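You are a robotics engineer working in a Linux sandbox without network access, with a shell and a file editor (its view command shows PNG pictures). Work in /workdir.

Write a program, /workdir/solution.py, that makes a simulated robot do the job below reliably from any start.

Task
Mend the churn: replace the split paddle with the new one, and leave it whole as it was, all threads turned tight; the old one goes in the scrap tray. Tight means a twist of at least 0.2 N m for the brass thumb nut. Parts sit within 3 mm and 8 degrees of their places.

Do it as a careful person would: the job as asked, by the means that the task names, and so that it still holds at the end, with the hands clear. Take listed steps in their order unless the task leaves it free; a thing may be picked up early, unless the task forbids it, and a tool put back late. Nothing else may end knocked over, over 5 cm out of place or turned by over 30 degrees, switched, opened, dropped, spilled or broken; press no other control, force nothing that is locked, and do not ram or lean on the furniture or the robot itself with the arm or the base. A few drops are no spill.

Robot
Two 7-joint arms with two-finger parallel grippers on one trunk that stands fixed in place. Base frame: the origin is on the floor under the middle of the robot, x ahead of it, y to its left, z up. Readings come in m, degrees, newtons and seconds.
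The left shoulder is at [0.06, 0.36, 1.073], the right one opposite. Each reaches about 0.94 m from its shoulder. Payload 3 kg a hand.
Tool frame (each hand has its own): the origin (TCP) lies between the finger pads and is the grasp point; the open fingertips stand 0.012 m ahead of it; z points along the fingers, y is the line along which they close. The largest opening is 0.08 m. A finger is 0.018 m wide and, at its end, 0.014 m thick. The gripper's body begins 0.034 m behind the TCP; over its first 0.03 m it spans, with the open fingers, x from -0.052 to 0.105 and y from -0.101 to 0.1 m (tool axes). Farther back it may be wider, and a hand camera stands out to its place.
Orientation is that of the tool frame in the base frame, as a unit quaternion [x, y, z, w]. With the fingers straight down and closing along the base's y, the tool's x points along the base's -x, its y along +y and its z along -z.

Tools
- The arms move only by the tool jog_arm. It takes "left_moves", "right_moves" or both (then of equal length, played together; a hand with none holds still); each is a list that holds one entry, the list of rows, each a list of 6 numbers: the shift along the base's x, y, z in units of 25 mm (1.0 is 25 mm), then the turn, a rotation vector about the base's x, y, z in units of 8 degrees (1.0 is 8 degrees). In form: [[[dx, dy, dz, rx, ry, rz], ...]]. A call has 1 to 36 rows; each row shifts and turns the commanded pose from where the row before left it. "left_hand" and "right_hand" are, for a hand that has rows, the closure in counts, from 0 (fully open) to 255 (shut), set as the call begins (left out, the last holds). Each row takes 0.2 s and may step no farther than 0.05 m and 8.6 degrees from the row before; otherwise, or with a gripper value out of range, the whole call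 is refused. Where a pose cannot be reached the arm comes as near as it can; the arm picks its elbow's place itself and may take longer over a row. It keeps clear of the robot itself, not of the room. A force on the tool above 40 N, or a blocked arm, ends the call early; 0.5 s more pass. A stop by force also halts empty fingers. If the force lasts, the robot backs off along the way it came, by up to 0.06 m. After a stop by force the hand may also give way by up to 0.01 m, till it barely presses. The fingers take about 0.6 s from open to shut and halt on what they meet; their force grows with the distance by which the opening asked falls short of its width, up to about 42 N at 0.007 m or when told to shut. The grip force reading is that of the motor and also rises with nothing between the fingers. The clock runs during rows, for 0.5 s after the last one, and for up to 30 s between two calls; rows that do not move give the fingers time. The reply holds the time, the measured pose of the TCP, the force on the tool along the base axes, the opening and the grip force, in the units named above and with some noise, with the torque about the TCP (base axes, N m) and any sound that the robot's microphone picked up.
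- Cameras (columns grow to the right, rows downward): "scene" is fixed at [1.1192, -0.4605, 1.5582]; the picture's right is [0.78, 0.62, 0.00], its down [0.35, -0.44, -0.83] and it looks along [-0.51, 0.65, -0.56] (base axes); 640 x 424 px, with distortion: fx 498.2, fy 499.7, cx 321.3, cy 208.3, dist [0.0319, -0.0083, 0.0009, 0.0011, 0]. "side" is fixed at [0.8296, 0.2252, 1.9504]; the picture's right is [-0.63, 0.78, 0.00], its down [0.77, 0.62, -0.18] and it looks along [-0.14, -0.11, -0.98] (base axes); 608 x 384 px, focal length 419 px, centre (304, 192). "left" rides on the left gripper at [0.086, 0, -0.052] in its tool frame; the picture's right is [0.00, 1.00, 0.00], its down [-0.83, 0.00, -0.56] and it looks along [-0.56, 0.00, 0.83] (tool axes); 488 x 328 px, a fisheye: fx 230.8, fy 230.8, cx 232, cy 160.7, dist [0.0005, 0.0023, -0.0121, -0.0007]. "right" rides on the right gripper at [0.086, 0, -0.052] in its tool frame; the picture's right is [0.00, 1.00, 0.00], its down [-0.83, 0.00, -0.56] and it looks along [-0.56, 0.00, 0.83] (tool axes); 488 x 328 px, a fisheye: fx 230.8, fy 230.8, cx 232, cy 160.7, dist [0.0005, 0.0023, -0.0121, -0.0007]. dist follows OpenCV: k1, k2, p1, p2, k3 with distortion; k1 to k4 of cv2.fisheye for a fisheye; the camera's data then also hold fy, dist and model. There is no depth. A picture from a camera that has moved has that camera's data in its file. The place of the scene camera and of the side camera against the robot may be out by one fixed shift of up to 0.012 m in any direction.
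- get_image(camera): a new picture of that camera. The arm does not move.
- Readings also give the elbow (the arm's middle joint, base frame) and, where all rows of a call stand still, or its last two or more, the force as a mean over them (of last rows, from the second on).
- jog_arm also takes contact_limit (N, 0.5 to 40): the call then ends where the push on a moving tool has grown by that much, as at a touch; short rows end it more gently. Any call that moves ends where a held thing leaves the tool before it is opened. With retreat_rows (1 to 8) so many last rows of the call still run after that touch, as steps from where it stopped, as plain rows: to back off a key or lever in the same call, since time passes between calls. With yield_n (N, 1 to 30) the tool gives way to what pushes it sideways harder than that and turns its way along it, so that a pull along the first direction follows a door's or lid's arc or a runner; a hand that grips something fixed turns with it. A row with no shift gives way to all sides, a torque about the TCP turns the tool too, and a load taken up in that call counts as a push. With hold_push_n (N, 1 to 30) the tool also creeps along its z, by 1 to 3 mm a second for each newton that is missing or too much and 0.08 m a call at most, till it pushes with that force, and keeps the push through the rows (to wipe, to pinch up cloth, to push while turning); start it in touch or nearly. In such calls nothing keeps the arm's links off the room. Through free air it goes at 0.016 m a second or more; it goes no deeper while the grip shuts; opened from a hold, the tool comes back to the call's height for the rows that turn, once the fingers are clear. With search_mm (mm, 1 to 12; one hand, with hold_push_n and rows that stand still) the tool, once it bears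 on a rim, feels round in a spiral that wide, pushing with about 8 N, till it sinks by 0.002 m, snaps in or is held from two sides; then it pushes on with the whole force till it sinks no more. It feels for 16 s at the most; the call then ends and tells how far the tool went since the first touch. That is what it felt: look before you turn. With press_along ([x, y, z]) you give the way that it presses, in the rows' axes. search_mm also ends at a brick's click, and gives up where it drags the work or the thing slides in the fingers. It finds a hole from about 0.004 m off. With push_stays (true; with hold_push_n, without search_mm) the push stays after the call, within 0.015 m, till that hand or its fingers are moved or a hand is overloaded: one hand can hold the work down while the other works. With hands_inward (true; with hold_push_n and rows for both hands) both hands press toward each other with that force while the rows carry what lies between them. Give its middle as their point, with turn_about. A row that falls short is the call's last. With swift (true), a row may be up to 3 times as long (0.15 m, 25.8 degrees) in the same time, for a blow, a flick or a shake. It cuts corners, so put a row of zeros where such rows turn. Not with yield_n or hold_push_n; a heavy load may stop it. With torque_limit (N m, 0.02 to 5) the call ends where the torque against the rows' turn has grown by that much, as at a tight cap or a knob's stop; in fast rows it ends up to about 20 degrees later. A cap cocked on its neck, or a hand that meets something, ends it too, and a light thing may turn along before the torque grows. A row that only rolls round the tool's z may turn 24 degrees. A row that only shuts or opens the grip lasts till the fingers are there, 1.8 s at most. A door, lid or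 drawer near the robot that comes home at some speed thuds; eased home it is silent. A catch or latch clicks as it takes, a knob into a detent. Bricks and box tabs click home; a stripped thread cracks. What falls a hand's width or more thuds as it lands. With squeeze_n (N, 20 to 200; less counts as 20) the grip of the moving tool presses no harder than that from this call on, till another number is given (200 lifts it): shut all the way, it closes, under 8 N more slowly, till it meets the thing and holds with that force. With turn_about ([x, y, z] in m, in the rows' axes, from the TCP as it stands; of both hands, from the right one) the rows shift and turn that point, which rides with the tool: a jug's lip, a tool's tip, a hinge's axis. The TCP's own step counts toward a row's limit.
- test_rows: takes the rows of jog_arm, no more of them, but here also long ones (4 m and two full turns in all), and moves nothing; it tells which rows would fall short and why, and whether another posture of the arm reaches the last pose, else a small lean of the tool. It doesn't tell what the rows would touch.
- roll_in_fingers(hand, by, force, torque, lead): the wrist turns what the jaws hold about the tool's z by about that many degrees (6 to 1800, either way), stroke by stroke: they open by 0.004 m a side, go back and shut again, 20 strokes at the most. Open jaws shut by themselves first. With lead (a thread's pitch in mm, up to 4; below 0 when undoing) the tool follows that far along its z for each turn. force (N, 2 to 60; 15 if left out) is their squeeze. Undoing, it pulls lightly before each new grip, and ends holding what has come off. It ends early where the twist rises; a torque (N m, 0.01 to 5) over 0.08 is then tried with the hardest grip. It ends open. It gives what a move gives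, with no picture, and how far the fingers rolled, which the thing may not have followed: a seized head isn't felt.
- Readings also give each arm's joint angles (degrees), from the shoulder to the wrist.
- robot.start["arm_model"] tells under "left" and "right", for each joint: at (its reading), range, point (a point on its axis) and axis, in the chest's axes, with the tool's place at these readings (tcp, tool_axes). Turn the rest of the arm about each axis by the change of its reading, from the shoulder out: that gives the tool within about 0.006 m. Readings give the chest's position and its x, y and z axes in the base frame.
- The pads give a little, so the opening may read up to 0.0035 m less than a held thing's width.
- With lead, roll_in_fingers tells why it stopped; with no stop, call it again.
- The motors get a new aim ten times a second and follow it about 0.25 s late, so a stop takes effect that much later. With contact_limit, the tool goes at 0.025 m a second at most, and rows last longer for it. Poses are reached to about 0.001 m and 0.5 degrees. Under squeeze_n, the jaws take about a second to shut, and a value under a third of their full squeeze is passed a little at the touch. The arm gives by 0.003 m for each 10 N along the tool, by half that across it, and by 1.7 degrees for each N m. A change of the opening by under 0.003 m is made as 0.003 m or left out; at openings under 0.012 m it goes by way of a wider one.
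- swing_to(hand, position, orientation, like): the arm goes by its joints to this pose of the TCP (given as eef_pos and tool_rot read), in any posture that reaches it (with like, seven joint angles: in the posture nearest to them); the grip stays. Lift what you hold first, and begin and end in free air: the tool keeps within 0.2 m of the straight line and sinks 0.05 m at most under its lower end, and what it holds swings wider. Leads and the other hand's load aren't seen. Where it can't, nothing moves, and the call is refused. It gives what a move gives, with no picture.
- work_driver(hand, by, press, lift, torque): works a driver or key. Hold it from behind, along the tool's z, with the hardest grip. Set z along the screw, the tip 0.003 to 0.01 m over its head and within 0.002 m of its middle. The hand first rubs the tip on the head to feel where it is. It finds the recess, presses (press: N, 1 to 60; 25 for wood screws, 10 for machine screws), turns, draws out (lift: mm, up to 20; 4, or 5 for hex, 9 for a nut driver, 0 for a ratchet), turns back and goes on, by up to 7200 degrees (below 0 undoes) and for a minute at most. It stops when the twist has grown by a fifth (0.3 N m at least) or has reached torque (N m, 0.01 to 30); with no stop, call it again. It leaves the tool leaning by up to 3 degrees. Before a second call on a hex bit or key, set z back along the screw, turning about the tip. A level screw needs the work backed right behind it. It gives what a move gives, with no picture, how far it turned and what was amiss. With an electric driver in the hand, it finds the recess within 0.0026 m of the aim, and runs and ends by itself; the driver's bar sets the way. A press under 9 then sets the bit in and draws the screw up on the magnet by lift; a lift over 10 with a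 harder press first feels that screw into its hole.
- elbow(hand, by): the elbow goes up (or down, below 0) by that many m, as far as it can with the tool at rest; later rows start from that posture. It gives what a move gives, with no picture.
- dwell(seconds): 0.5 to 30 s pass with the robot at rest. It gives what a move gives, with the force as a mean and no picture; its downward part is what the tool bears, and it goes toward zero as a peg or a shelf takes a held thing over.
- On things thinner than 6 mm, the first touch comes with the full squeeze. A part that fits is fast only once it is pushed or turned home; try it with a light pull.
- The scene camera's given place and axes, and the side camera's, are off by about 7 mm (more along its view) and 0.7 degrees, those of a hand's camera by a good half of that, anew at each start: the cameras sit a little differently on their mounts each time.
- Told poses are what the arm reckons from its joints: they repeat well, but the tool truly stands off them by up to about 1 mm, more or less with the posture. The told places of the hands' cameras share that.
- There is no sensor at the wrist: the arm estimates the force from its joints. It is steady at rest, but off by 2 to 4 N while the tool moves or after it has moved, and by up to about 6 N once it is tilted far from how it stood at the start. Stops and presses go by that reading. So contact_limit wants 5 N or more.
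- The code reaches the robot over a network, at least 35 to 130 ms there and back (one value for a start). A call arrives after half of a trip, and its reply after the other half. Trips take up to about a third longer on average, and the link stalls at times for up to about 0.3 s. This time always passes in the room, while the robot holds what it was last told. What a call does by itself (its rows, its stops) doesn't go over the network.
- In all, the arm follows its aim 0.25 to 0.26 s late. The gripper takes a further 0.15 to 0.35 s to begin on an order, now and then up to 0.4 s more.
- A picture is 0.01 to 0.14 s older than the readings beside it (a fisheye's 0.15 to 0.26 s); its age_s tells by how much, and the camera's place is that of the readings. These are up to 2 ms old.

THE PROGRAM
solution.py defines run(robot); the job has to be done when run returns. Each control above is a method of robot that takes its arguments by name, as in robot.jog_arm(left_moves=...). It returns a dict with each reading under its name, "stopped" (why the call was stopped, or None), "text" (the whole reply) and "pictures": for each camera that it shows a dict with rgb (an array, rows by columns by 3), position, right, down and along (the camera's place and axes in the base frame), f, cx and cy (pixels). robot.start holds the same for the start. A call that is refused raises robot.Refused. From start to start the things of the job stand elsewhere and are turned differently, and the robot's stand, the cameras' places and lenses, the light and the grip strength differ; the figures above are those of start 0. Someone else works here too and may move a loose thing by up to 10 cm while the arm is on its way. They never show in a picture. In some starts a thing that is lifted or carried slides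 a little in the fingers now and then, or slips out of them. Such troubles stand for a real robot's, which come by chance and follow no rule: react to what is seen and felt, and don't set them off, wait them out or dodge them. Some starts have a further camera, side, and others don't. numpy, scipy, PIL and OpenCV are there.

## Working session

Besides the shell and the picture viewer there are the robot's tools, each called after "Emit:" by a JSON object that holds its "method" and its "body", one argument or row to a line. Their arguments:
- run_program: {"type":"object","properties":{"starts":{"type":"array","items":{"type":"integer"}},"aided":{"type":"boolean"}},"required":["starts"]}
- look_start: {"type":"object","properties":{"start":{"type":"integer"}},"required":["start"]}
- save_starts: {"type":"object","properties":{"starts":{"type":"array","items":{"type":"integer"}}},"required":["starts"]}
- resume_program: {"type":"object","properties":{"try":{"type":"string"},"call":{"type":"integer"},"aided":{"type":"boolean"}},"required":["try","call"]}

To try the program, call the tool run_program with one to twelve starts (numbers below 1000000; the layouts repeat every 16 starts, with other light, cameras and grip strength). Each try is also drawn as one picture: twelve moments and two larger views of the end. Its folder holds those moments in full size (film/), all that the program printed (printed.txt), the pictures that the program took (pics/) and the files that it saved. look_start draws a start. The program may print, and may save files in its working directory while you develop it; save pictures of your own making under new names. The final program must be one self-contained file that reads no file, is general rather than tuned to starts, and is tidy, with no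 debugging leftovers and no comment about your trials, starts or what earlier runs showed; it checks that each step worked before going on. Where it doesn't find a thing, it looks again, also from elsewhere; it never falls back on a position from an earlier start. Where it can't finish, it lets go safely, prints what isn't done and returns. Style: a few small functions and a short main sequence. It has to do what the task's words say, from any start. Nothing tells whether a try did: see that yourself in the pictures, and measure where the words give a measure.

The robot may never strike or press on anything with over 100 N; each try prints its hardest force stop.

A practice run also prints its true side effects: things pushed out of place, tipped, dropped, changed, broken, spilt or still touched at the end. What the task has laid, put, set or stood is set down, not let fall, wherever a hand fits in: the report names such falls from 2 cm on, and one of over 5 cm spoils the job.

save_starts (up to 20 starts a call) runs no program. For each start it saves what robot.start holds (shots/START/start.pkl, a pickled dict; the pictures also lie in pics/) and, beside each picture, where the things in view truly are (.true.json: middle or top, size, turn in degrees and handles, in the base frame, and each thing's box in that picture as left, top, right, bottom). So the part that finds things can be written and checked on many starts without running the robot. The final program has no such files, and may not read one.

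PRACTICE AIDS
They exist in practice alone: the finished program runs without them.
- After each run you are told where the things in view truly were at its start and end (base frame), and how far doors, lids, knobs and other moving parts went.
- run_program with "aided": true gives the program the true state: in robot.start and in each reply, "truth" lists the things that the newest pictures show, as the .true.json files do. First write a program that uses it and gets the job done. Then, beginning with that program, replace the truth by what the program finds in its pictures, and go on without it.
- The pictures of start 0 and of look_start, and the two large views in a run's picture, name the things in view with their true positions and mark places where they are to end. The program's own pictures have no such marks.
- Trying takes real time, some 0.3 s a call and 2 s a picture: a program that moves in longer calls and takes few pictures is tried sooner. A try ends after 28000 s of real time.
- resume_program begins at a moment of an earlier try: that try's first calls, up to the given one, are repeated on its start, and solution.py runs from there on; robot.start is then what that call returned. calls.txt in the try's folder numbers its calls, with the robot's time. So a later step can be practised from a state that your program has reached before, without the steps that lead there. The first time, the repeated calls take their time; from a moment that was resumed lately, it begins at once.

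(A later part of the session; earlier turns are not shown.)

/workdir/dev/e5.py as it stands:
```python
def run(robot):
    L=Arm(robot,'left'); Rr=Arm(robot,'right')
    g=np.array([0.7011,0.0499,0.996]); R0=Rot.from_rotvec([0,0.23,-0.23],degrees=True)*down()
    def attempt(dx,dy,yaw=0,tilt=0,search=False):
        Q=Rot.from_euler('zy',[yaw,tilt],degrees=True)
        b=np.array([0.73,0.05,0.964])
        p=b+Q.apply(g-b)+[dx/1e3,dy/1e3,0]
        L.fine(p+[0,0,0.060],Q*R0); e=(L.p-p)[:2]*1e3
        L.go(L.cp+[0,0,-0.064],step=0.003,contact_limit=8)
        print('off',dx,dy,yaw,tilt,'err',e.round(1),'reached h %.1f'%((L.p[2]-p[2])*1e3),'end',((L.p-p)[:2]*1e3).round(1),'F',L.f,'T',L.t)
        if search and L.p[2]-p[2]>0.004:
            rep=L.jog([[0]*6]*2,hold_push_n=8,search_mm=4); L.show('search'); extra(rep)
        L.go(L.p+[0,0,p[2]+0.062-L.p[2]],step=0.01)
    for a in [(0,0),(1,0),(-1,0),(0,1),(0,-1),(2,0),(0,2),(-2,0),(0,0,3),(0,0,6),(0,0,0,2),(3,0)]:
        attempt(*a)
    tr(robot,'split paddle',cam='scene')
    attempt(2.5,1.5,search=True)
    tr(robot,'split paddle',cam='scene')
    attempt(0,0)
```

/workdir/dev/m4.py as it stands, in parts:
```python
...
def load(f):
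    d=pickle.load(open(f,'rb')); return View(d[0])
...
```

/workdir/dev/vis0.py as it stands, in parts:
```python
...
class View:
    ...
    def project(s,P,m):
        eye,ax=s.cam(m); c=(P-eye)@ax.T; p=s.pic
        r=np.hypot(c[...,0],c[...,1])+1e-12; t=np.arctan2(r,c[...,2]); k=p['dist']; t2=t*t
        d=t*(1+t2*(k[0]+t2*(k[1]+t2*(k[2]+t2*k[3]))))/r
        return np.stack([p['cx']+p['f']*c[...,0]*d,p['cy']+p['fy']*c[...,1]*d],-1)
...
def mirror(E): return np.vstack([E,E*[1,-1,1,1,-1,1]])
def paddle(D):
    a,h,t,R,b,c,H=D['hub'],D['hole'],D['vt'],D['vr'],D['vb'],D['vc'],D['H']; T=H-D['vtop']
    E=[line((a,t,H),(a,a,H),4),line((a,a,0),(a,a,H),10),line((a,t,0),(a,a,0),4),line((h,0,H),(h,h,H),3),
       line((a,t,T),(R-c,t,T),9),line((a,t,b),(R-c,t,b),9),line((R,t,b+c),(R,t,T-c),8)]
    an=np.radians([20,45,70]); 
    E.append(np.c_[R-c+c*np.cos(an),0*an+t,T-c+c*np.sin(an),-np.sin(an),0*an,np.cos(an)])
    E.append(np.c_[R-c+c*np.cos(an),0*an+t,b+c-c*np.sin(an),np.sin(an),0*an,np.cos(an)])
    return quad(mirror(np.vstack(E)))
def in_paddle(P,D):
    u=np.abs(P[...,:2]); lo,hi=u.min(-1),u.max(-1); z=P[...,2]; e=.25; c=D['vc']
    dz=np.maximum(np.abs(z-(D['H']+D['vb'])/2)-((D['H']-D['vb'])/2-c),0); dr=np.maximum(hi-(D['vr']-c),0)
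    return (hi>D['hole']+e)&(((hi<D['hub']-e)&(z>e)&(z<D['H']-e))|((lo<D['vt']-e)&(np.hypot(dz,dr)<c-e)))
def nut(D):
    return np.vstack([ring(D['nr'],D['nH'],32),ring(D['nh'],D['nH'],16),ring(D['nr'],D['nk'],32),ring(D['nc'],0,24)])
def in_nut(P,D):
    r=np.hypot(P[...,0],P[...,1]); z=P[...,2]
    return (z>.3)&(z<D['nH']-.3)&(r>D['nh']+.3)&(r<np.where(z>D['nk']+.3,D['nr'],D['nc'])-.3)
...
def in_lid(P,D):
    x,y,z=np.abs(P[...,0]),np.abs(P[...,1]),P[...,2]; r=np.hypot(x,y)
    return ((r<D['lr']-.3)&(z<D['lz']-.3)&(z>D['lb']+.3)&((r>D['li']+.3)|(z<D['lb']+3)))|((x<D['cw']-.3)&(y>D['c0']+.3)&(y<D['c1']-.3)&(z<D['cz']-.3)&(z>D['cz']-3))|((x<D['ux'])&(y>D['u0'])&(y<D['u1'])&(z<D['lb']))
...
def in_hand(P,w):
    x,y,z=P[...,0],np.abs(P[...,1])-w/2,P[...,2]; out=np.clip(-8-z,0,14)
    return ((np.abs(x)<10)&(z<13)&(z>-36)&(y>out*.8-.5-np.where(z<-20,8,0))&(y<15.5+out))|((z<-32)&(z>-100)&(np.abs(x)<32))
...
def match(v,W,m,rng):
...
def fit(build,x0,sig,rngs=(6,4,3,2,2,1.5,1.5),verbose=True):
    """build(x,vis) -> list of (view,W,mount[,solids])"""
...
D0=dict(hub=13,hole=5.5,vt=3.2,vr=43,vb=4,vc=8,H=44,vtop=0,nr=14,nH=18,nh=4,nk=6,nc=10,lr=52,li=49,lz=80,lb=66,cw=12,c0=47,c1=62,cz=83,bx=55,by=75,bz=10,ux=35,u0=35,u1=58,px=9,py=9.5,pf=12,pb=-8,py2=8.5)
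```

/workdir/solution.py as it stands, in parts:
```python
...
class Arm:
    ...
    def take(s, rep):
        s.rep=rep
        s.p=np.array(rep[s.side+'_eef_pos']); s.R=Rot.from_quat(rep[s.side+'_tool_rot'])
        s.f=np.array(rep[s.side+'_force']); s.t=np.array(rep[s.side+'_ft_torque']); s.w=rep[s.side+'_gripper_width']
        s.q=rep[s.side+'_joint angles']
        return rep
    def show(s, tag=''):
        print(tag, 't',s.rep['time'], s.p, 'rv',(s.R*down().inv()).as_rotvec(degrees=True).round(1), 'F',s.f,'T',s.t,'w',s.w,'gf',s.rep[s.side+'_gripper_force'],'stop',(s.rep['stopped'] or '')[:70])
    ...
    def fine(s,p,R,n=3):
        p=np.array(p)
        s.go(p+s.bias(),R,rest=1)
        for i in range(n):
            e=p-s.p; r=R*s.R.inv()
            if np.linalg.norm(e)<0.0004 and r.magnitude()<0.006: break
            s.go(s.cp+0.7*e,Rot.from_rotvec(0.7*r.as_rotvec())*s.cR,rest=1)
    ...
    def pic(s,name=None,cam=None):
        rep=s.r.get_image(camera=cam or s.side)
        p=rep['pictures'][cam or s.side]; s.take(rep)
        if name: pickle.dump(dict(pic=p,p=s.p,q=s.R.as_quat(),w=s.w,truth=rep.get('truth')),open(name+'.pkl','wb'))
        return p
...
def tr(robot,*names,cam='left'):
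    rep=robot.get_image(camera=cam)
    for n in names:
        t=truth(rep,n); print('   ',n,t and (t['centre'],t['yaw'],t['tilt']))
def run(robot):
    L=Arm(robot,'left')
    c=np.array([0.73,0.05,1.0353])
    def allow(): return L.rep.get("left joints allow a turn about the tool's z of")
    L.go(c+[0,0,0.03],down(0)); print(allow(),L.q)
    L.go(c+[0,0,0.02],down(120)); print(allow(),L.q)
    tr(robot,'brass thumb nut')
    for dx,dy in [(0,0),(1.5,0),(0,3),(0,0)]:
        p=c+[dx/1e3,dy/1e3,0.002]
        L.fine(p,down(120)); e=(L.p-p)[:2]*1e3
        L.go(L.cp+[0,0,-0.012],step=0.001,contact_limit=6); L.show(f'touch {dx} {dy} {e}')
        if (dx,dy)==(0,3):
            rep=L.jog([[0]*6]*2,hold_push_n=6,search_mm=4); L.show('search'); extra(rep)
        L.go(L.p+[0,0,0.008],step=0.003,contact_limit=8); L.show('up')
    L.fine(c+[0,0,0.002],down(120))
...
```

View /workdir/view/a.png

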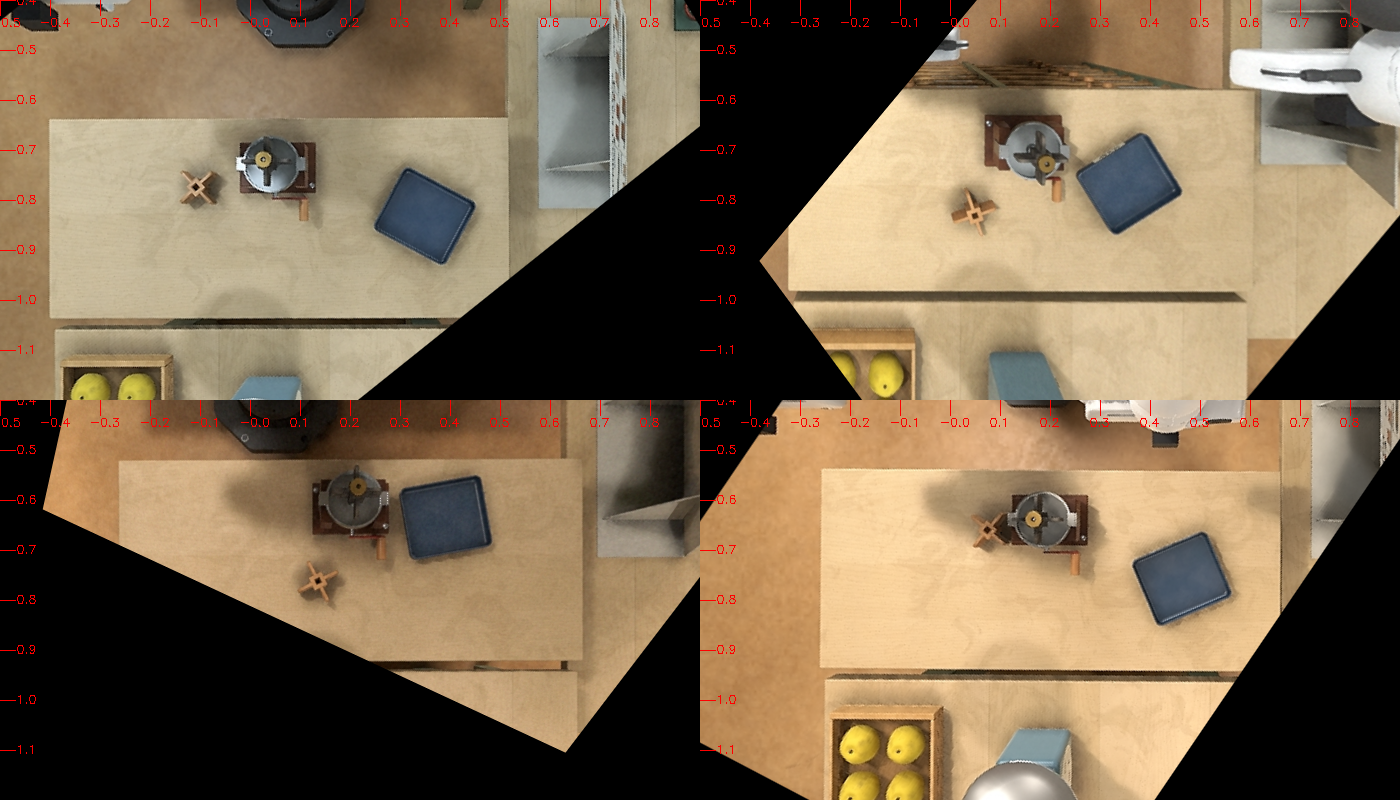

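```bash
cd /workdir; mkdir -p src
cat > src/a_head.py <<'E'
"""Mend the churn: undo the thumb nut, scrap the split paddle, fit the new one and turn the nut tight.

The parts are found by laying edge models over the hand cameras' pictures.
Poses are 4 x 4 matrices in the base frame; a part's origin is the middle of its foot.
"""
from collections import namedtuple

import cv2
import numpy as np
from numpy.linalg import inv, norm
from scipy.spatial.transform import Rotation

MM = 0.001
TABLE_Z = 0.86
BENCH = ((0.45, 1.05), (-0.50, 0.70))   # the x and y range in which things are looked for


class Trouble(Exception):
    """A step that cannot be finished."""


# ---------------------------------------------------------------- poses

def pose(place=(0, 0, 0), yaw=0.0, pitch=0.0, roll=0.0):
    T = np.eye(4)
    T[:3, :3] = Rotation.from_euler("ZYX", [yaw, pitch, roll], degrees=True).as_matrix()
    T[:3, 3] = place
    return T


def nudge(steps):
    """Poses from rows of a shift (mm) and a rotation vector (degrees)."""
    steps = np.asarray(steps, float)
    T = np.tile(np.eye(4), steps.shape[:-1] + (1, 1))
    T[..., :3, :3] = Rotation.from_rotvec(steps[..., 3:], degrees=True).as_matrix()
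    T[..., :3, 3] = steps[..., :3] * MM
    return T


def apply(T, points):
    return points @ T[..., :3, :3].swapaxes(-1, -2) + T[..., None, :3, 3]


def raised(T, height):
    return pose((0, 0, height)) @ T


def heading(T):
    return np.degrees(np.arctan2(T[1, 0], T[0, 0]))


def tilt(T):
    return np.degrees(np.arccos(np.clip(T[2, 2], -1, 1)))


def apart(A, B):
    """The level distance between two poses."""
    return norm(A[:2, 3] - B[:2, 3])


DOWN = pose(pitch=180)   # fingers straight down, the camera on the robot's side


E
cat > src/b_shapes.py <<'E'
# ---------------------------------------------------------------- shapes (in mm)

Shape = namedtuple("Shape", "edges solid")   # rows of a point and its edge's direction; a test for inside


def line(a, b, count):
    a, b = np.array(a, float), np.array(b, float)
    share = np.linspace(0.1, 0.9, count)[:, None]
    return np.hstack([a + (b - a) * share, np.tile((b - a) / norm(b - a), (count, 1))])


def ring(radius, z, count):
    angle = np.arange(count) * 2 * np.pi / count
    c, s, level = np.cos(angle), np.sin(angle), np.zeros(count)
    return np.c_[radius * c, radius * s, level + z, -s, c, level]


def mirrored(axes, *edges):
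    """The edges with their mirror images across each of the named axes."""
    edges = np.vstack(edges)
    for axis in axes:
        edges = np.vstack([edges, edges * np.tile([-1 if name == axis else 1 for name in "xyz"], 2)])
    return edges


def fourfold(*edges):
    edges = mirrored("xy", *edges)
    return np.vstack([edges, edges[:, [1, 0, 2, 4, 3, 5]]])


def paddle_solid(x, y, z):
    near, far = np.minimum(abs(x), abs(y)), np.maximum(abs(x), abs(y))
    corner = np.hypot(np.maximum(far - 35, 0), np.maximum(abs(z - 22) - 14, 0))
    return (far > 5.8) & ((far < 12.6) & (abs(z - 22) < 21.6) | (near < 2.5) & (corner < 7.2))


def nut_solid(x, y, z):
    radius = np.hypot(x, y)
    return (abs(z - 9) < 8.7) & (radius > 4.3) & (radius < np.where(z > 6.3, 13.4, 9.6))


def churn_solid(x, y, z):
    x, y, radius = abs(x), abs(y), np.hypot(x, y)
    lid = (radius < 51.8) & (z > 72.3) & (z < np.where(radius > 49.3, 85.7, 75))
    clamps = (x < 12) & (y > 46.6) & (y < 62.8) & (abs(z - 87) < 1.3)
    posts = (x < 35) & (y > 35) & (y < 62) & (z < 72)
    return lid | clamps | posts | (np.maximum(x, y) < 4.5) & (z < 160)


def tray_solid(x, y, z):
    return (abs(x) < 79) & (abs(y) < 69) & (z < np.where((abs(x) > 75) | (abs(y) > 65), 21, 3))


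def hand_shape(opening):
    """The dark finger pads, and all of the hand that the camera cannot see past."""
    gap = opening / MM / 2

    def solid(x, y, z):
        out, flare = abs(y) - gap, np.clip(-8 - z, 0, 14)
        fingers = (abs(x) < 10) & (z < 10.5) & (z > -36) & (out > 0.7 * flare - 0.5) & (out < 15.5 + flare)
        return fingers | (abs(x) < 32) & (z < -32) & (z > -100)

    return Shape(mirrored("y", line((8, gap + 1, 8.5), (8, gap + 9.1, 8.5), 8),
                          line((8, gap + 9.1, -5.4), (8, gap + 9.1, 8.5), 12),
                          line((-8, gap + 1, -7.4), (-8, gap + 8.4, -7.4), 7),
                          line((-8, gap + 8.4, -7.4), (8, gap + 8.4, -7.4), 10)), solid)


PADDLE = Shape(fourfold(line((13, 3, 44), (13, 13, 44), 3), line((13, 3, 0), (13, 13, 0), 3),
                        line((13, 13, 0), (13, 13, 44), 4), line((5.5, 0, 44), (5.5, 5.5, 44), 3),
                        line((13, 2.9, 44), (36, 2.9, 44), 7), line((13, 2.9, 0.4), (36, 2.9, 0.4), 7),
                        line((43, 2.9, 7), (43, 2.9, 37), 7), line((39.3, 2.9, 42.8), (41.8, 2.9, 40.3), 2),
                        line((39.3, 2.9, 1.4), (41.8, 2.9, 3.9), 2)), paddle_solid)
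NUT = Shape(np.vstack([ring(13.8, 18, 40), ring(4, 18, 20), ring(13.8, 6, 40), ring(10, 0, 28)]), nut_solid)
CHURN = Shape(np.vstack([ring(52.2, 86, 64), ring(49, 86, 64), ring(52.2, 72, 64), mirrored(
    "xy", line((12.3, 46.2, 88.7), (12.3, 63.2, 88.7), 5), line((0, 63.2, 88.7), (12.3, 63.2, 88.7), 3),
    line((0, 46.2, 88.7), (12.3, 46.2, 88.7), 3), line((50.3, 0, 10), (50.3, 75.1, 10), 12),
    line((0, 75.1, 10), (50.3, 75.1, 10), 8))]), churn_solid)
TRAY = Shape(mirrored("xy", line((80, 0, 22), (80, 62, 22), 12), line((0, 70, 22), (72, 70, 22), 14),
                      line((80, 0, 1), (80, 62, 1), 12), line((0, 70, 1), (72, 70, 1), 14)), tray_solid)

PADDLE_SEAT = pose((0, 0, 0.104))   # in the churn's frame
NUT_SEAT = pose((0, 0, 0.148))


def joined(*parts):
    """One shape from pairs of a shape and its pose; the poses only shift upward."""
    lifts = [(shape, T[2, 3] / MM) for shape, T in parts]
    return Shape(np.vstack([shape.edges + [0, 0, lift, 0, 0, 0] for shape, lift in lifts]),
                 lambda x, y, z: np.any([shape.solid(x, y, z - lift) for shape, lift in lifts], axis=0))


WHOLE_CHURN = joined((CHURN, pose()), (PADDLE, PADDLE_SEAT), (NUT, NUT_SEAT))


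E
cat > src/c_vision.py <<'E'
# ---------------------------------------------------------------- seeing

MOUNT = pose((0.086, 0, -0.0523), pitch=-34.25) @ pose(yaw=90)   # a hand camera in its tool's frame
SIGHT_STEPS = np.r_[0.8, 1.6, 3:130:2.5] * MM


class View:
    """A hand camera's picture, with the pose and the opening of its hand."""

    def __init__(self, picture, tool, opening, mount):
        self.lens, self.tool, self.hand, self.mount = picture, tool, hand_shape(opening), mount
        self.image = cv2.GaussianBlur(picture["rgb"].astype(np.float32), (0, 0), 0.6)
        self.edge_maps = {}

    @property
    def camera(self):
        return self.tool @ self.mount

    def pixels(self, points):
        """Where points that are given in the camera's frame show in the picture."""
        x, y, z = np.moveaxis(points, -1, 0)
        off = np.hypot(x, y) + 1e-9
        angle = np.minimum(np.arctan2(off, z), 1.3)
        scale = angle * np.polyval(np.r_[self.lens["dist"][::-1], 1], angle * angle) / off
        return np.stack([self.lens["cx"] + self.lens["f"] * x * scale,
                         self.lens["cy"] + self.lens["fy"] * y * scale], -1)

    def shows(self, pixels):
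        u, v = np.moveaxis(pixels, -1, 0)
        rows, columns = self.image.shape[:2]
        return ((u > 2) & (u < columns - 3) & (v > 2) & (v < rows - 3)
                & (np.hypot(u - self.lens["cx"], v - self.lens["cy"]) < 1.02 * self.lens["f"]))

    def sample(self, pixels):
        return cv2.remap(self.image, pixels.astype(np.float32), None, cv2.INTER_CUBIC,
                         borderMode=cv2.BORDER_REPLICATE)

    def outline(self, edges, in_camera):
        """Each edge point's pixel and the edge's normal there."""
        at = self.pixels(apply(in_camera, edges[:, :3] * MM))
        along = self.pixels(apply(in_camera, (edges[:, :3] + 0.1 * edges[:, 3:]) * MM)) - at
        return at, along[..., ::-1] * [-1, 1] / (norm(along, axis=-1, keepdims=True) + 1e-9)

    def visible(self, shape, T, others=()):
        """The edge points of a shape that neither it, the hand nor the other shapes hide."""
        points = apply(T, shape.edges[:, :3] * MM)
        way = self.camera[:3, 3] - points
        length = norm(way, axis=1, keepdims=True)
        rays = points[:, None] + (way / length)[:, None] * np.minimum(SIGHT_STEPS, length - 0.02)[..., None]
        by_hand = self.camera[:3, 3] - (way / length)[:, None] * np.minimum(SIGHT_STEPS, length)[..., None]
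        seen = self.shows(self.pixels(apply(inv(self.camera), points)))
        for (other, place), path in [((self.hand, self.tool), by_hand), ((shape, T), rays),
                                     *[(other, rays) for other in others]]:
            seen &= ~other.solid(*np.moveaxis(apply(inv(place), path) / MM, -1, 0)).any(axis=1)
        return shape.edges[seen]

    def edge_map(self, blur):
        """How clear an edge lies near each pixel, for twelve directions of its normal."""
        if 0 not in self.edge_maps:
            level = np.log(self.image + 25)
            gx, gy = (cv2.Sobel(level, -1, *order, scale=1 / 8) for order in ((1, 0), (0, 1)))
            xx, xy, yy = (gx * gx).sum(2), (gx * gy).sum(2), (gy * gy).sum(2)
            slopes = [np.sqrt(np.abs(np.cos(a) ** 2 * xx + np.sin(2 * a) * xy + np.sin(a) ** 2 * yy))
                      for a in np.arange(12, dtype=np.float32) * np.float32(np.pi / 12)]
            clear = [np.maximum(slopes[i] - 1.7 * slopes[i - 6], 0) for i in range(12)]
            self.edge_maps[0] = np.array([c / (c + 0.04) for c in clear])
        if blur not in self.edge_maps:
            self.edge_maps[blur] = np.array([cv2.GaussianBlur(m, (0, 0), blur) for m in self.edge_maps[0]])
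        return self.edge_maps[blur]

    def rate(self, edges, poses, blur):
        """How well the edge points lie on the picture's edges, for each of many poses."""
        at, normal = self.outline(edges, inv(self.camera) @ poses)
        seen = self.shows(at)
        u, v = np.moveaxis(np.rint(at * seen[..., None]).astype(int), -1, 0)
        way = np.rint(np.arctan2(normal[..., 1], normal[..., 0]) * 12 / np.pi).astype(int) % 12
        return (self.edge_map(blur)[way, v, u] * seen).sum(-1) / (len(edges) + 10)

    def snap(self, edges, in_camera, reach):
        """The picture's edge within reach (pixels) of each edge point: its pixel, normal and weight."""
        at, normal = self.outline(edges, in_camera)
        offsets = np.arange(-reach - 1, reach + 1.1, 0.5)
        across = at[:, None] + normal[:, None] * offsets[:, None]
        profile = np.mean([self.sample(across + side * (normal[:, ::-1] * [-1, 1])[:, None])
                           for side in (-1, 0, 1)], axis=0)
        slope = norm(profile[:, 2:] - profile[:, :-2], axis=2)
        before, peak, after = slope[:, :-2], slope[:, 1:-1], slope[:, 2:]
        weight = np.where((peak > before) & (peak >= after) & (peak > 4), peak / (peak + 12), 0)
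        exact = offsets[2:-2] + 0.25 * np.clip((before - after) / np.minimum(before - 2 * peak + after, -1e-6), -1, 1)
        best = np.arange(len(at)), (weight * np.exp(-1.4 * (exact / reach) ** 2)).argmax(axis=1)
        return at + normal * exact[best][:, None], normal, weight[best] * self.shows(at)

    def top_view(self, height, cell=0.004):
        """The bench from above at this height: each cell's place, log colour and whether it is in sight."""
        x, y = np.meshgrid(np.arange(*BENCH[0], cell), np.arange(*BENCH[1], cell), indexing="ij")
        places = np.dstack([x, y, np.full_like(x, TABLE_Z + height)])
        at = self.pixels(apply(inv(self.camera), places))
        seen = self.shows(at)
        colour = np.log(np.maximum(self.sample(at), 0) + 8)
        middle = seen & (abs(x - 0.78) < 0.14) & (abs(y - 0.1) < 0.4)
        wood = np.percentile(colour[middle], 60, axis=0) if middle.any() else colour.mean(axis=(0, 1))
        return places, colour - wood, seen


def search(view, shape, guesses, span, others=()):
    """The best pose within span (mm and degrees) of any of the guesses, from coarse to fine."""
    dice, span = np.random.default_rng(0), np.array(span, float)
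    for keep in (4, 2, 1):
        found = []
        for guess in guesses:
            edges = shape.edges if shape is view.hand else view.visible(shape, guess, others)
            edges = edges[::len(edges) // 130 + 1]
            pixel = norm(guess[:3, 3] - view.camera[:3, 3]) / view.lens["f"] / MM
            trials = guess @ nudge(dice.uniform(-1, 1, (500, 6)) * span)
            marks = view.rate(edges, trials, float(np.clip(round(0.07 * span[:3].max() / pixel), 0.7, 4)))
            found.append((marks.max(), trials[marks.argmax()]))
        guesses = [T for _, T in sorted(found, key=lambda pair: -pair[0])[:keep]]
        span = span * 0.33
    return guesses[0]


def adjust(sightings, in_camera, doubt):
    """Least squares on edges: the numbers x for which in_camera(x) lays each sighting on its picture.

    A sighting is a view with edge points; doubt is how far each number may plausibly be from zero.
    Also gives the share of the edge points that the pictures bear out.
    """
    doubt = np.array(doubt, float)
    free = np.flatnonzero(doubt)
    x = np.zeros(len(doubt))
    for reach in (4, 3, 2, 1.5, 1.5):
        snaps = [view.snap(edges, T, reach) for (view, edges), T in zip(sightings, in_camera(x))]
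        target, normal, weight = (np.concatenate(part) for part in zip(*snaps))

        def misses(numbers):
            at = [view.pixels(apply(T, edges[:, :3] * MM)) for (view, edges), T in zip(sightings, in_camera(numbers))]
            return ((np.concatenate(at) - target) * normal).sum(axis=1)

        miss = misses(x)
        slope = np.stack([misses(x + 0.001 * step) - miss for step in np.diag(doubt)[free]], axis=1) / 0.001
        step = np.zeros(len(free))
        for _ in range(6):
            trust = weight / (1 + ((miss + slope @ step) / (0.3 * reach)) ** 2)
            step = -np.linalg.solve(slope.T @ (slope * trust[:, None]) + np.eye(len(free)),
                                    slope.T @ (trust * miss) + x[free] / doubt[free])
        x[free] += step * doubt[free]
    return x, np.mean((weight > 0.35) & (abs(misses(x)) < 0.8))


def refine(view, shape, T, doubt, others=()):
    """A shape's exact pose near T, and the share of its edges that the picture bears out."""
    edges = view.visible(shape, T, others)
    if len(edges) < 25:
        return T, 0.0
    x, support = adjust([(view, edges)], lambda x: [inv(view.camera) @ T @ nudge(x)], doubt)
    return T @ nudge(x), support


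def mount_from_fingers(view):
    """How the camera truly sits on the hand, from where the finger pads show."""
    seeming = view.tool
    starts = [view.tool @ nudge([x, y, z, 0, 0, 0]) for x in (-6, 6) for y in (-6, 6) for z in (-6, 6)]
    seeming = search(view, view.hand, starts, (8, 8, 8, 0, 0, 0))
    rough = inv(seeming) @ view.camera
    x, support = adjust([(view, view.hand.edges)], lambda x: [inv(rough @ nudge(x))], (4, 4, 4, 0.3, 0.3, 0.3))
    return rough @ nudge(x), support


# The colour cues take a log colour relative to the bench's wood.
def darkness(c):
    return np.clip(-c[..., 1] - 0.4, 0, 0.6) * (c[..., 2] - c[..., 0] < 0.7)


def orange(c):
    return np.clip(c[..., 0] - c[..., 2] - 0.15, 0, 0.4) * (c[..., 0] > c[..., 1] + 0.06)


def brassy(c):
    return np.clip(c[..., 1] - c[..., 2] - 0.15, 0, 0.5)


def blue(c):
    return np.clip(c[..., 2] - c[..., 0] - 0.2, 0, 0.5)


# cue, height and radius describe a thing's patch of colour; yaws are the turns worth trying.
Kind = namedtuple("Kind", "name shape cue height radius yaws")
THE_CHURN = Kind("churn", WHOLE_CHURN, darkness, 0.06, 0.07, range(0, 180, 20))
NEW_PADDLE = Kind("new paddle", PADDLE, orange, 0.025, 0.035, range(0, 90, 15))
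OLD_PADDLE = Kind("split paddle", PADDLE, darkness, 0.025, 0.035, range(0, 90, 15))
THE_NUT = Kind("thumb nut", NUT, brassy, 0.01, 0.014, [0])
THE_TRAY = Kind("scrap tray", TRAY, blue, 0.012, 0.07, range(0, 180, 15))


def patches(view, kind, count=4):
    """The places on the bench that stand out most by this kind's colour."""
    places, colour, seen = view.top_view(kind.height)
    cue = (kind.cue(colour) * seen).astype(np.float32)
    size = kind.radius / 0.004
    salience = cv2.GaussianBlur(cue, (0, 0), 0.55 * size) - cv2.GaussianBlur(cue, (0, 0), 1.3 * size)
    peaks = (salience == cv2.dilate(salience, np.ones((int(size) * 2 + 1,) * 2))) & (salience > 0.02)
    return places[peaks][np.argsort(-salience[peaks])][:count, :2]


def find(view, kind, others=()):
    """The pose of a thing that stands on the bench, and how well the picture bears it out."""
    guesses = [pose((*place, TABLE_Z), yaw) for place in patches(view, kind) for yaw in kind.yaws]
    if not guesses:
        return None, 0.0
    turn = 0.6 * np.diff(kind.yaws).max(initial=0)
    reach = 0.55 * kind.radius / MM
    rough = search(view, kind.shape, guesses, (reach, reach, 0, 0, 0, turn), others)
    return refine(view, kind.shape, rough, (4, 4, 0.3, 0, 0, turn / 3), others)


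E
cat > dev/lib.py <<'E'
import glob,pickle,json,time
import numpy as np
np.set_printoptions(precision=4, suppress=True, linewidth=170)
exec(''.join(open(f).read() for f in sorted(glob.glob('/workdir/src/*.py'))))
def tool_of(rep,side):
    T=np.eye(4); T[:3,:3]=Rotation.from_quat(rep[side+'_tool_rot']).as_matrix(); T[:3,3]=rep[side+'_eef_pos']; return T
def view_of(rep,side,mount=None):
    return View(rep['pictures'][side],tool_of(rep,side),rep[side+'_gripper_width'],MOUNT if mount is None else mount)
def start_truth(i):
    d={}
    for f in glob.glob(f'/workdir/shots/{i}/pics/*.true.json'):
        for t in json.load(open(f))['things']: d[t['name']]=t
    return d
def overlay(v,items,sc=2,box=None,text=''):
    im=cv2.resize(v.lens['rgb'][:,:,::-1],None,fx=sc,fy=sc,interpolation=cv2.INTER_CUBIC)
    for it in items:
        shape,T=it[:2]
        if T is None: continue
        e=shape.edges if shape is v.hand else v.visible(shape,T,it[2] if len(it)>2 else ())
        for u in v.pixels(apply(inv(v.camera)@T,e[:,:3]*MM)): cv2.circle(im,tuple(((u+.5)*sc*16-8).astype(int).tolist()),12,(0,255,0),-1,shift=4)
    if box: im=im[int(box[1]*sc):int(box[3]*sc),int(box[0]*sc):int(box[2]*sc)].copy()
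    cv2.putText(im,text,(4,14),0,.5,(0,0,255),1)
    return im
def grid(ims,cols,f='/workdir/view/a.png'):
    ims=list(ims)
    while len(ims)%cols: ims.append(ims[0]*0)
    cv2.imwrite(f,np.vstack([np.hstack(ims[i:i+cols]) for i in range(0,len(ims),cols)]))
def six(T): return np.r_[T[:3,3]/MM,Rotation.from_matrix(T[:3,:3]).as_rotvec(degrees=True)].round(2)
E
cat > dev/t1.py <<'E'
exec(open('dev/lib.py').read())
print(MOUNT)
for i in range(16):
    s=pickle.load(open(f'shots/{i}/start.pkl','rb')); tr=start_truth(i)
    for side in('left','right'):
        v=view_of(s,side); t=time.time()
        v.mount,sup=mount_from_fingers(v)
        o='%2d %5s mount %s %.2f %.1fs'%(i,side,six(inv(MOUNT)@v.mount).round(1),sup,time.time()-t)
        ch=pose((*tr['split paddle']['centre'][:2],.86))
        for k,n,per in((THE_CHURN,'split paddle',90),(NEW_PADDLE,'new paddle',90),(THE_TRAY,'scrap tray',180)):
            t=time.time(); T,sup=find(v,k,() if k is THE_CHURN else [(WHOLE_CHURN,ch)])
            c=tr[n].get('centre') or tr[n]['top']
            o+=' | none' if T is None else ' | %4.0f %4.0f %3.0f s%.2f %.1fs'%(*(T[:2,3]-c[:2])/MM,(heading(T)-tr[n]['yaw']+per/2)%per-per/2,sup,time.time()-t)
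        print(o)
E
python3 dev/t1.py
```

```text
[[ 0.     -0.8266 -0.5628  0.086 ]
 [ 1.      0.      0.      0.    ]
 [ 0.     -0.5628  0.8266 -0.0523]
 [ 0.      0.      0.      1.    ]]
 0  left mount [ 0.1  0.3 -4.8 -0.   0.  -0. ] 0.70 0.2s |    3    0  -0 s0.64 0.7s |    4   -0   1 s0.79 0.5s |    5    2   0 s0.90 0.5s
 0 right mount [ 1.4  0.5  3.2 -0.  -0.1 -0.1] 0.72 0.2s |  359  139  -1 s0.00 0.6s |   47  212  43 s0.46 0.4s |   -1   -6  -0 s0.70 0.6s
 1  left mount [ 1.9  1.9 -0.4 -0.  -0.1 -0.1] 0.73 0.2s |  302 -145  33 s0.00 0.6s |   -1   -0  -0 s0.74 0.4s |    2   -2   0 s0.58 0.5s
 1 right mount [ 2.8  1.4 -1.4 -0.  -0.  -0.1] 0.74 0.1s |  355  134  17 s0.00 0.6s |    1   -3   0 s0.78 0.4s |    1   -9   0 s0.66 0.5s
 2  left mount [-1.8  2.8 -0.1 -0.   0.  -0. ] 0.73 0.1s |  322  -81  -5 s0.00 0.5s |    2   -1  -0 s0.77 0.4s |    2   -1   0 s0.88 0.5s
 2 right mount [ 0.3  1.6 -6.4 -0.  -0.1 -0.2] 0.74 0.2s |  226  127  -1 s0.58 0.7s |    0   -1  -1 s0.74 0.5s |    4   -4   0 s0.64 0.5s
 3  left mount [ 0.6  2.   2.  -0.  -0.1 -0.2] 0.74 0.1s |  394 -173  -4 s0.00 0.5s |    4   -5  -0 s0.66 0.4s |    4   -3   1 s0.70 0.4s
 3 right mount [-1.2  1.  10.3 -0.  -0.   0. ] 0.76 0.1s |  288   69  10 s0.00 0.5s |    2    1   0 s0.82 0.4s |   -0    1  -0 s0.66 0.3s
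 4  left mount [-0.3  3.5  4.6  0.  -0.  -0.2] 0.73 0.1s |  396  534  19 s0.00 0.5s |   -2   -9  -1 s0.77 0.4s |    1   -6  -0 s0.67 0.4s
 4 right mount [ 6.9  3.3 -4.9 -0.   0.  -0. ] 0.73 0.1s |  226   83   1 s0.00 0.6s |    0   -6   0 s0.72 0.4s |   -3   -8  -1 s0.50 0.4s
 5  left mount [ 1.3  2.2  1.8 -0.  -0.1 -0.1] 0.66 0.1s |   -2    1   0 s0.80 0.6s |   -3    3  -0 s0.85 0.4s |   -3    1  -0 s0.71 0.6s
 5 right mount [-3.1  4.7 -0.6 -0.  -0.  -0. ] 0.72 0.1s |   -0    0   0 s0.78 0.6s |  128  229  -6 s0.54 0.4s |   -3    0  -0 s0.71 0.4s
 6  left mount [ 2.9 -0.3  1.2 -0.  -0.1 -0.1] 0.73 0.1s |  299 -231   0 s0.00 0.6s |   -2   -3   0 s0.82 0.4s |    2   -4   0 s0.66 0.5s
 6 right mount [ 1.5 -1.5  4.4 -0.  -0.  -0.1] 0.74 0.1s |    3   -1   0 s0.57 0.7s |    2   -2   0 s0.73 0.4s |    3   -4  -0 s0.65 0.3s
 7  left mount [ 1.7  3.3 -4.1 -0.   0.   0.1] 0.73 0.2s |  289  434   6 s0.00 0.6s |   -3    2  -0 s0.76 0.4s |   -8   -1  -0 s0.58 0.5s
 7 right mount [ 0.8  2.3 -0.6 -0.  -0.  -0.1] 0.70 0.2s |  374   76  10 s0.00 0.5s |    0   -3   0 s0.70 0.4s |   -1   -7  -0 s0.63 0.4s
 8  left mount [ 0.4 -0.1  3.9 -0.   0.1  0.2] 0.73 0.2s |  341 -108  10 s0.00 0.6s |   -0   -5  -1 s0.60 0.4s |   -3   -4  -0 s0.58 0.5s
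 8 right mount [11.7 -2.4 13.4  0.   0.1  0.2] 0.59 0.1s |  376   55  -4 s0.23 0.6s |   -4    7   0 s0.82 0.4s |   -4   10  -0 s0.62 0.4s
 9  left mount [-2.7  0.7  2.9 -0.   0.   0.1] 0.69 0.2s |    3   -3   0 s0.67 0.8s |    6   -5  -1 s0.74 0.4s |    5   -4  -0 s0.58 0.5s
 9 right mount [-6.9 -0.2  1.4 -0.  -0.1 -0.1] 0.76 0.2s |  373  243   9 s0.00 0.6s |    0   -1  -1 s0.75 0.5s |   -2   -3  -1 s0.67 0.4s
10  left mount [-4.6 -2.4  2.7  0.  -0.1 -0.2] 0.69 0.1s |  402  -53  31 s0.00 0.6s |    4   -3  -0 s0.73 0.4s |    6   -2   1 s0.78 0.3s
10 right mount [-2.3 -1.8  0.2 -0.   0.   0.2] 0.77 0.1s |  383  141  -0 s0.79 0.5s |    2   -1  -0 s0.77 0.4s |    2    0   1 s0.67 0.4s
11  left mount [-1.8  1.4 -0.4 -0.  -0.1 -0.1] 0.73 0.1s |  376  520   0 s0.83 0.6s |    4    1   0 s0.80 0.4s |    1    1   0 s0.82 0.4s
11 right mount [-3.4  5.5  2.8 -0.  -0.   0. ] 0.73 0.1s |  216 -504   0 s0.57 0.4s |   -4   -1   1 s0.76 0.3s |   -4   -5  -0 s0.71 0.3s
12  left mount [-1.5 -0.6  1.2 -0.  -0.  -0. ] 0.73 0.1s |  341 -107  -6 s0.00 0.5s |    1   -1  -2 s0.78 0.3s |   -1   -1   0 s0.75 0.4s
12 right mount [ 5.8  1.3  2.1 -0.  -0.  -0. ] 0.74 0.1s |  353   17   2 s0.00 0.5s | -178   36  33 s0.46 0.4s |   -3  -13  -1 s0.54 0.3s
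13  left mount [ 1.2  1.   3.5  0.  -0.  -0.1] 0.78 0.1s |    2   -1   0 s0.68 0.8s |    2   -2  -0 s0.67 0.4s |    2   -1  -0 s0.79 0.5s
13 right mount [ 2.5  2.9 -1.  -0.  -0.  -0. ] 0.72 0.1s |  406 -568 -14 s0.00 0.5s |    3   -4  -0 s0.79 0.4s |    3   -6   0 s0.57 0.5s
14  left mount [ 1.3  0.9  0.8 -0.   0.2  0.3] 0.73 0.1s |  381 -108  -1 s0.77 0.6s |   -2   -6   0 s0.83 0.4s |   -4   -5   0 s0.76 0.5s
14 right mount [-1.9 -0.8 -9.7 -0.   0.   0. ] 0.77 0.1s |  387  128   6 s0.00 0.6s |    0   -2   0 s0.81 0.5s |   -2   -4   1 s0.62 0.5s
15  left mount [-2.5  4.  -3.9 -0.   0.   0.1] 0.72 0.1s |  289  -19  -7 s0.00 0.6s |   -0    3   0 s0.83 0.4s |   -3    1   0 s0.53 0.5s
15 right mount [ 0.3  4.4 -5.9 -0.  -0.1 -0.2] 0.77 0.1s |  342  -29 -11 s0.33 0.6s |   -2   -0   0 s0.83 0.4s |   -2   -1  -1 s0.69 0.4s
```

```bash
cd /workdir; cat > dev/m5.py <<'E'
exec(open('dev/lib.py').read())
ims=[]
for i,side in((0,'left'),(8,'right'),(5,'left'),(3,'right')):
    s=pickle.load(open(f'shots/{i}/start.pkl','rb')); v=view_of(s,side)
    v.mount,sup=mount_from_fingers(v)
    T=inv(v.camera)@v.tool; q,n,w=v.snap(v.hand.edges,T,2); at,_=v.outline(v.hand.edges,T); r=((q-at)*n).sum(1)
    k=np.cumsum([0,8,12,7,10,8,12,7,10]); print([(round(float(np.median(r[a:b])),2),round(float(np.median(w[a:b])),2)) for a,b in zip(k,k[1:])])
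    ims+= [overlay(v,[(v.hand,v.tool)],5,(80,205,170,305)),overlay(v,[(v.hand,v.tool)],5,(295,205,385,305))]
grid(ims,4)
E
python3 dev/m5.py
```

```text
[(0.39, 0.87), (0.12, 0.89), (-0.01, 0.84), (-1.41, 0.85), (-0.59, 0.6), (-0.15, 0.89), (-0.06, 0.76), (1.2, 0.86)]
[(-0.44, 0.76), (-2.25, 0.0), (0.98, 0.93), (-0.04, 0.87), (0.87, 0.83), (0.16, 0.9), (-2.25, 0.0), (-0.16, 0.88)]
[(1.29, 0.82), (0.18, 0.91), (1.07, 0.8), (-0.42, 0.85), (-0.21, 0.86), (-0.12, 0.91), (0.18, 0.77), (1.41, 0.87)]
[(0.02, 0.91), (0.12, 0.87), (0.11, 0.83), (-0.37, 0.34), (-0.39, 0.88), (-0.13, 0.86), (0.09, 0.82), (1.42, 0.88)]
```

View /workdir/view/a.png

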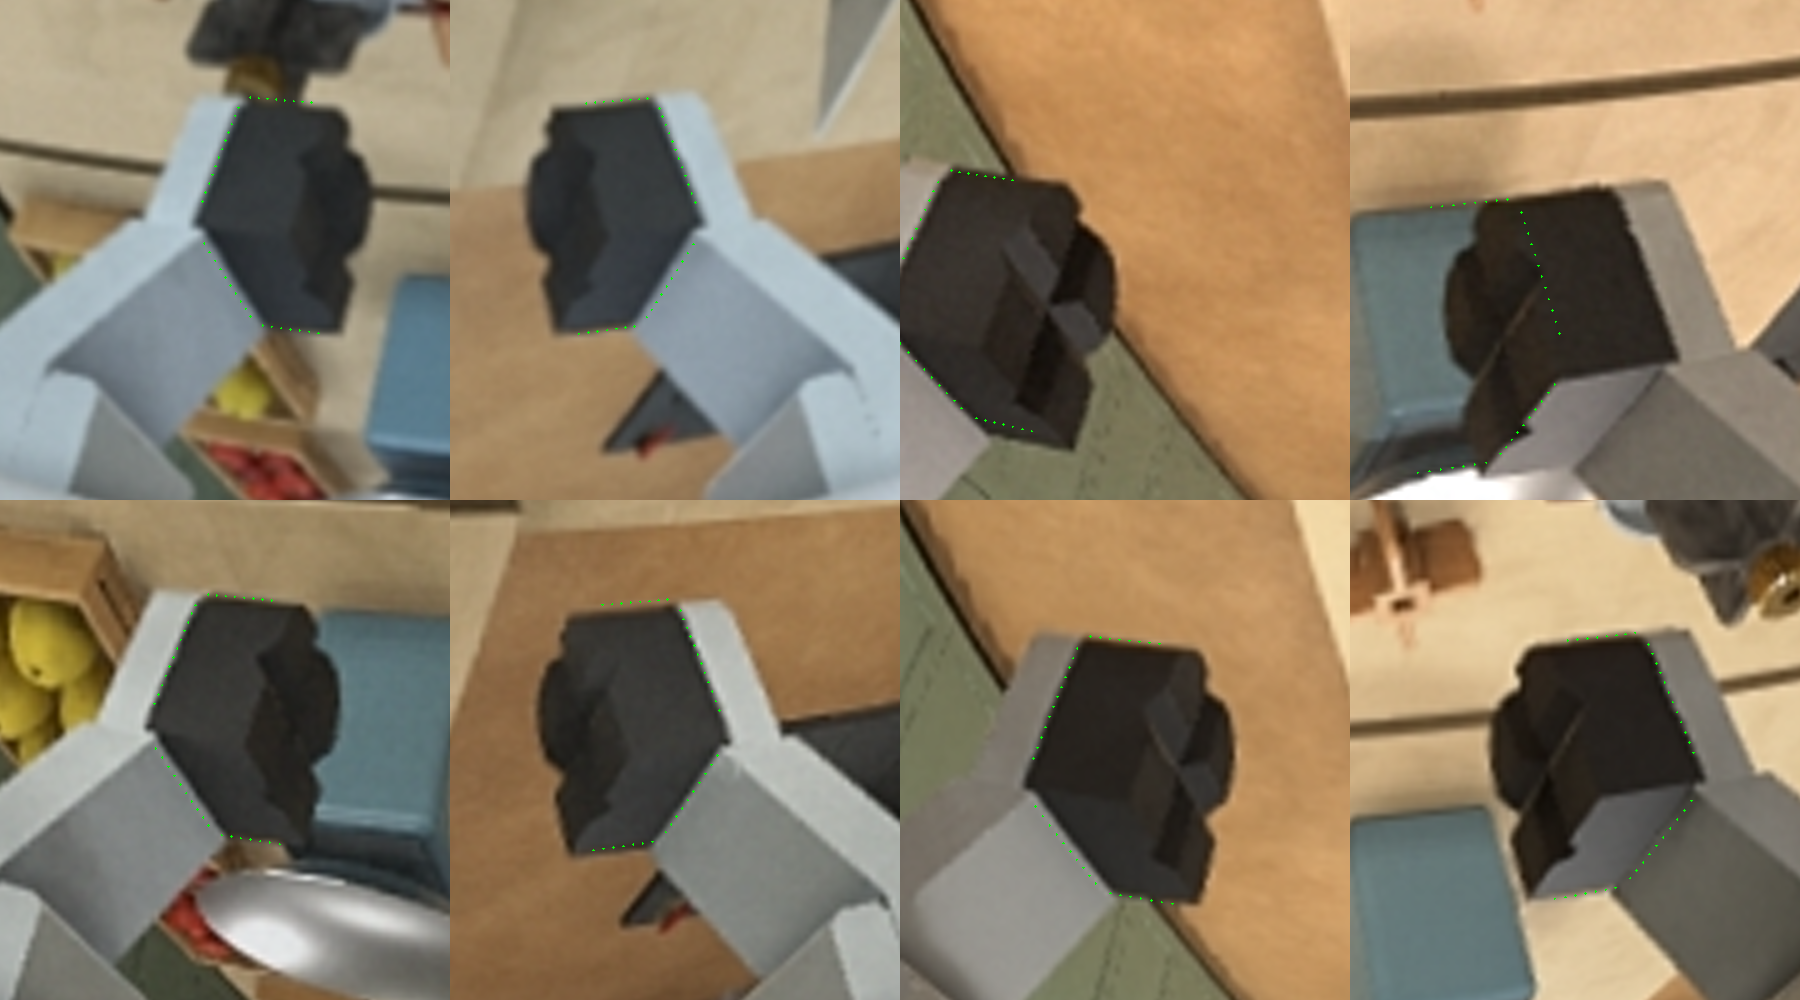

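```bash
cd /workdir; cat > dev/m6.py <<'E'
import sys,glob; sys.path.insert(0,'dev')
from vis0 import *
a=np.radians(34.25)
AX=np.array([[0,1,0],[-np.cos(a),0,-np.sin(a)],[-np.sin(a),0,np.cos(a)]])
def load(f):
    d=pickle.load(open(f,'rb'))
    v=View(d[0]); v.p,v.R,v.w=d[1],Rot.from_quat(d[2]),d[3]
    v.eye0=v.p+v.R.apply([.086,0,-.0523]); v.ax0=v.R.apply(AX)
    return v
I=Rot.identity()
V=[load(f'runs/002_start0/c{i}.pkl') for i in range(5)]
V2=[load(f'runs/004_start0/b{i}.pkl') for i in range(4)]
V3=[load(f'runs/005_start0/{n}.pkl') for n in('nut_table','pre','lifted2')]+[load('runs/003_start0/a0.pkl')]
D=dict(D0,lz=86,lb=72,cz=88.7,bx=50.3,by=75.1,pf=8.5,lr=52.2,li=49,c1=63.2,c0=46.2,cw=12.3,nk=6,vb=.4,vt=2.9,nr=13.8,px=8,py=9,pb=-7.4,py2=7.8,px2=8,px3=8,py3=7.8)
def pads(D,w):
    x,y,f,b=D['px'],w/2+D['py'],D['pf'],D['pb']; y2=w/2+D['py2']; x2=D['px2']
    return mirror(np.vstack([line((x,w/2+1,f),(x,y,f),8),line((x,y,b+2),(x,y,f),12),line((-x2,w/2+1,b),(-x2,y2,b),7),line((-x2,y2,b),(x,w/2+D['py3'],b),10)]))
keys='px py pf pb py2 px2 py3'.split()
def b(x):
    m=x[:6]; c=np.array([.73,.05,.86])+x[6:9]; o=[]; E=dict(D,**dict(zip(keys,x[9:])))
    for v in V+V2+V3:
        sol=[(lambda P:in_paddle(P,E),c+[0,0,.104],I),(lambda P:in_nut(P,E),c+[0,0,.148],I),(lambda P:in_lid(P,E),c,I),(lambda P,v=v:in_hand(P,v.w*1e3),v.p,v.R)]
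        if v in V: o+=[(v,np.vstack([place(paddle(E),c+[0,0,.104],I),place(nut(E),c+[0,0,.148],I),place(lid(E),c,I)]),m,sol)]
        if v in V2: o+=[(v,np.vstack([place(paddle(E),c+[0,0,.104],I),place(lid(E),c,I)]),m,sol)]
        if v.w>.028: o+=[(v,place(pads(E,v.w*1e3),v.p,v.R),m,[])]*3
    return o
x,s=fit(b,np.r_[0,0,0,0.0003,-.001,-.0056,0,0,.0008,[D[k] for k in keys]],[.007]*3+[.004]*3+[.002]*3+[2]*len(keys),(4,3,2,2,1.5,1.5)); print(x[:9],s[:9]); print({k:(round(float(a),2),round(float(e),2)) for k,a,e in zip(keys,x[9:],s[9:])})
E=dict(D,**dict(zip(keys,x[9:])))
for v in V[:2]+V2[:1]+V3:
    q,n,w=match(v,place(pads(E,v.w*1e3),v.p,v.R),x[:6],3); r=((q-v.project(place(pads(E,v.w*1e3),v.p,v.R)[:,:3],x[:6]))*n).sum(1)
    k=np.cumsum([0,8,12,7,10,8,12,7,10]); print(v.w,[round(float(np.median(r[a:b])),2) for a,b in zip(k,k[1:])])
E
python3 dev/m6.py
```

```text
n 5359 inl 4814 med 0.193
[ 0.0022  0.001  -0.0016  0.0004 -0.0012 -0.0059  0.0002 -0.0003  0.001 ] [0.0006 0.0004 0.0003 0.0001 0.0001 0.0001 0.     0.     0.0001]
{'px': (9.46, 0.14), 'py': (9.38, 0.06), 'pf': (8.22, 0.12), 'pb': (-7.05, 0.12), 'py2': (8.15, 0.08), 'px2': (7.59, 0.2), 'py3': (8.12, 0.08)}
0.08 [0.16, 0.01, 0.08, 0.18, 0.01, 0.04, 0.08, 0.07]
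0.08 [0.1, -0.02, 0.06, 0.08, -0.01, 0.05, 0.26, 0.17]
0.0268 [0.14, -0.09, -0.06, -0.06, 0.03, -0.09, -0.1, 0.11]
0.0458 [0.1, -0.19, 0.2, -0.02, -0.0, -0.16, 0.08, 0.0]
0.0288 [0.11, -0.18, 0.14, 0.04, 0.11, -0.22, -0.08, 0.03]
0.006 [-1.42, -0.32, 0.22, -0.3, 1.44, -0.03, -0.0, 0.1]
0.046 [-0.72, -0.17, 0.05, 0.06, 0.0, -0.16, 0.07, 0.05]
```

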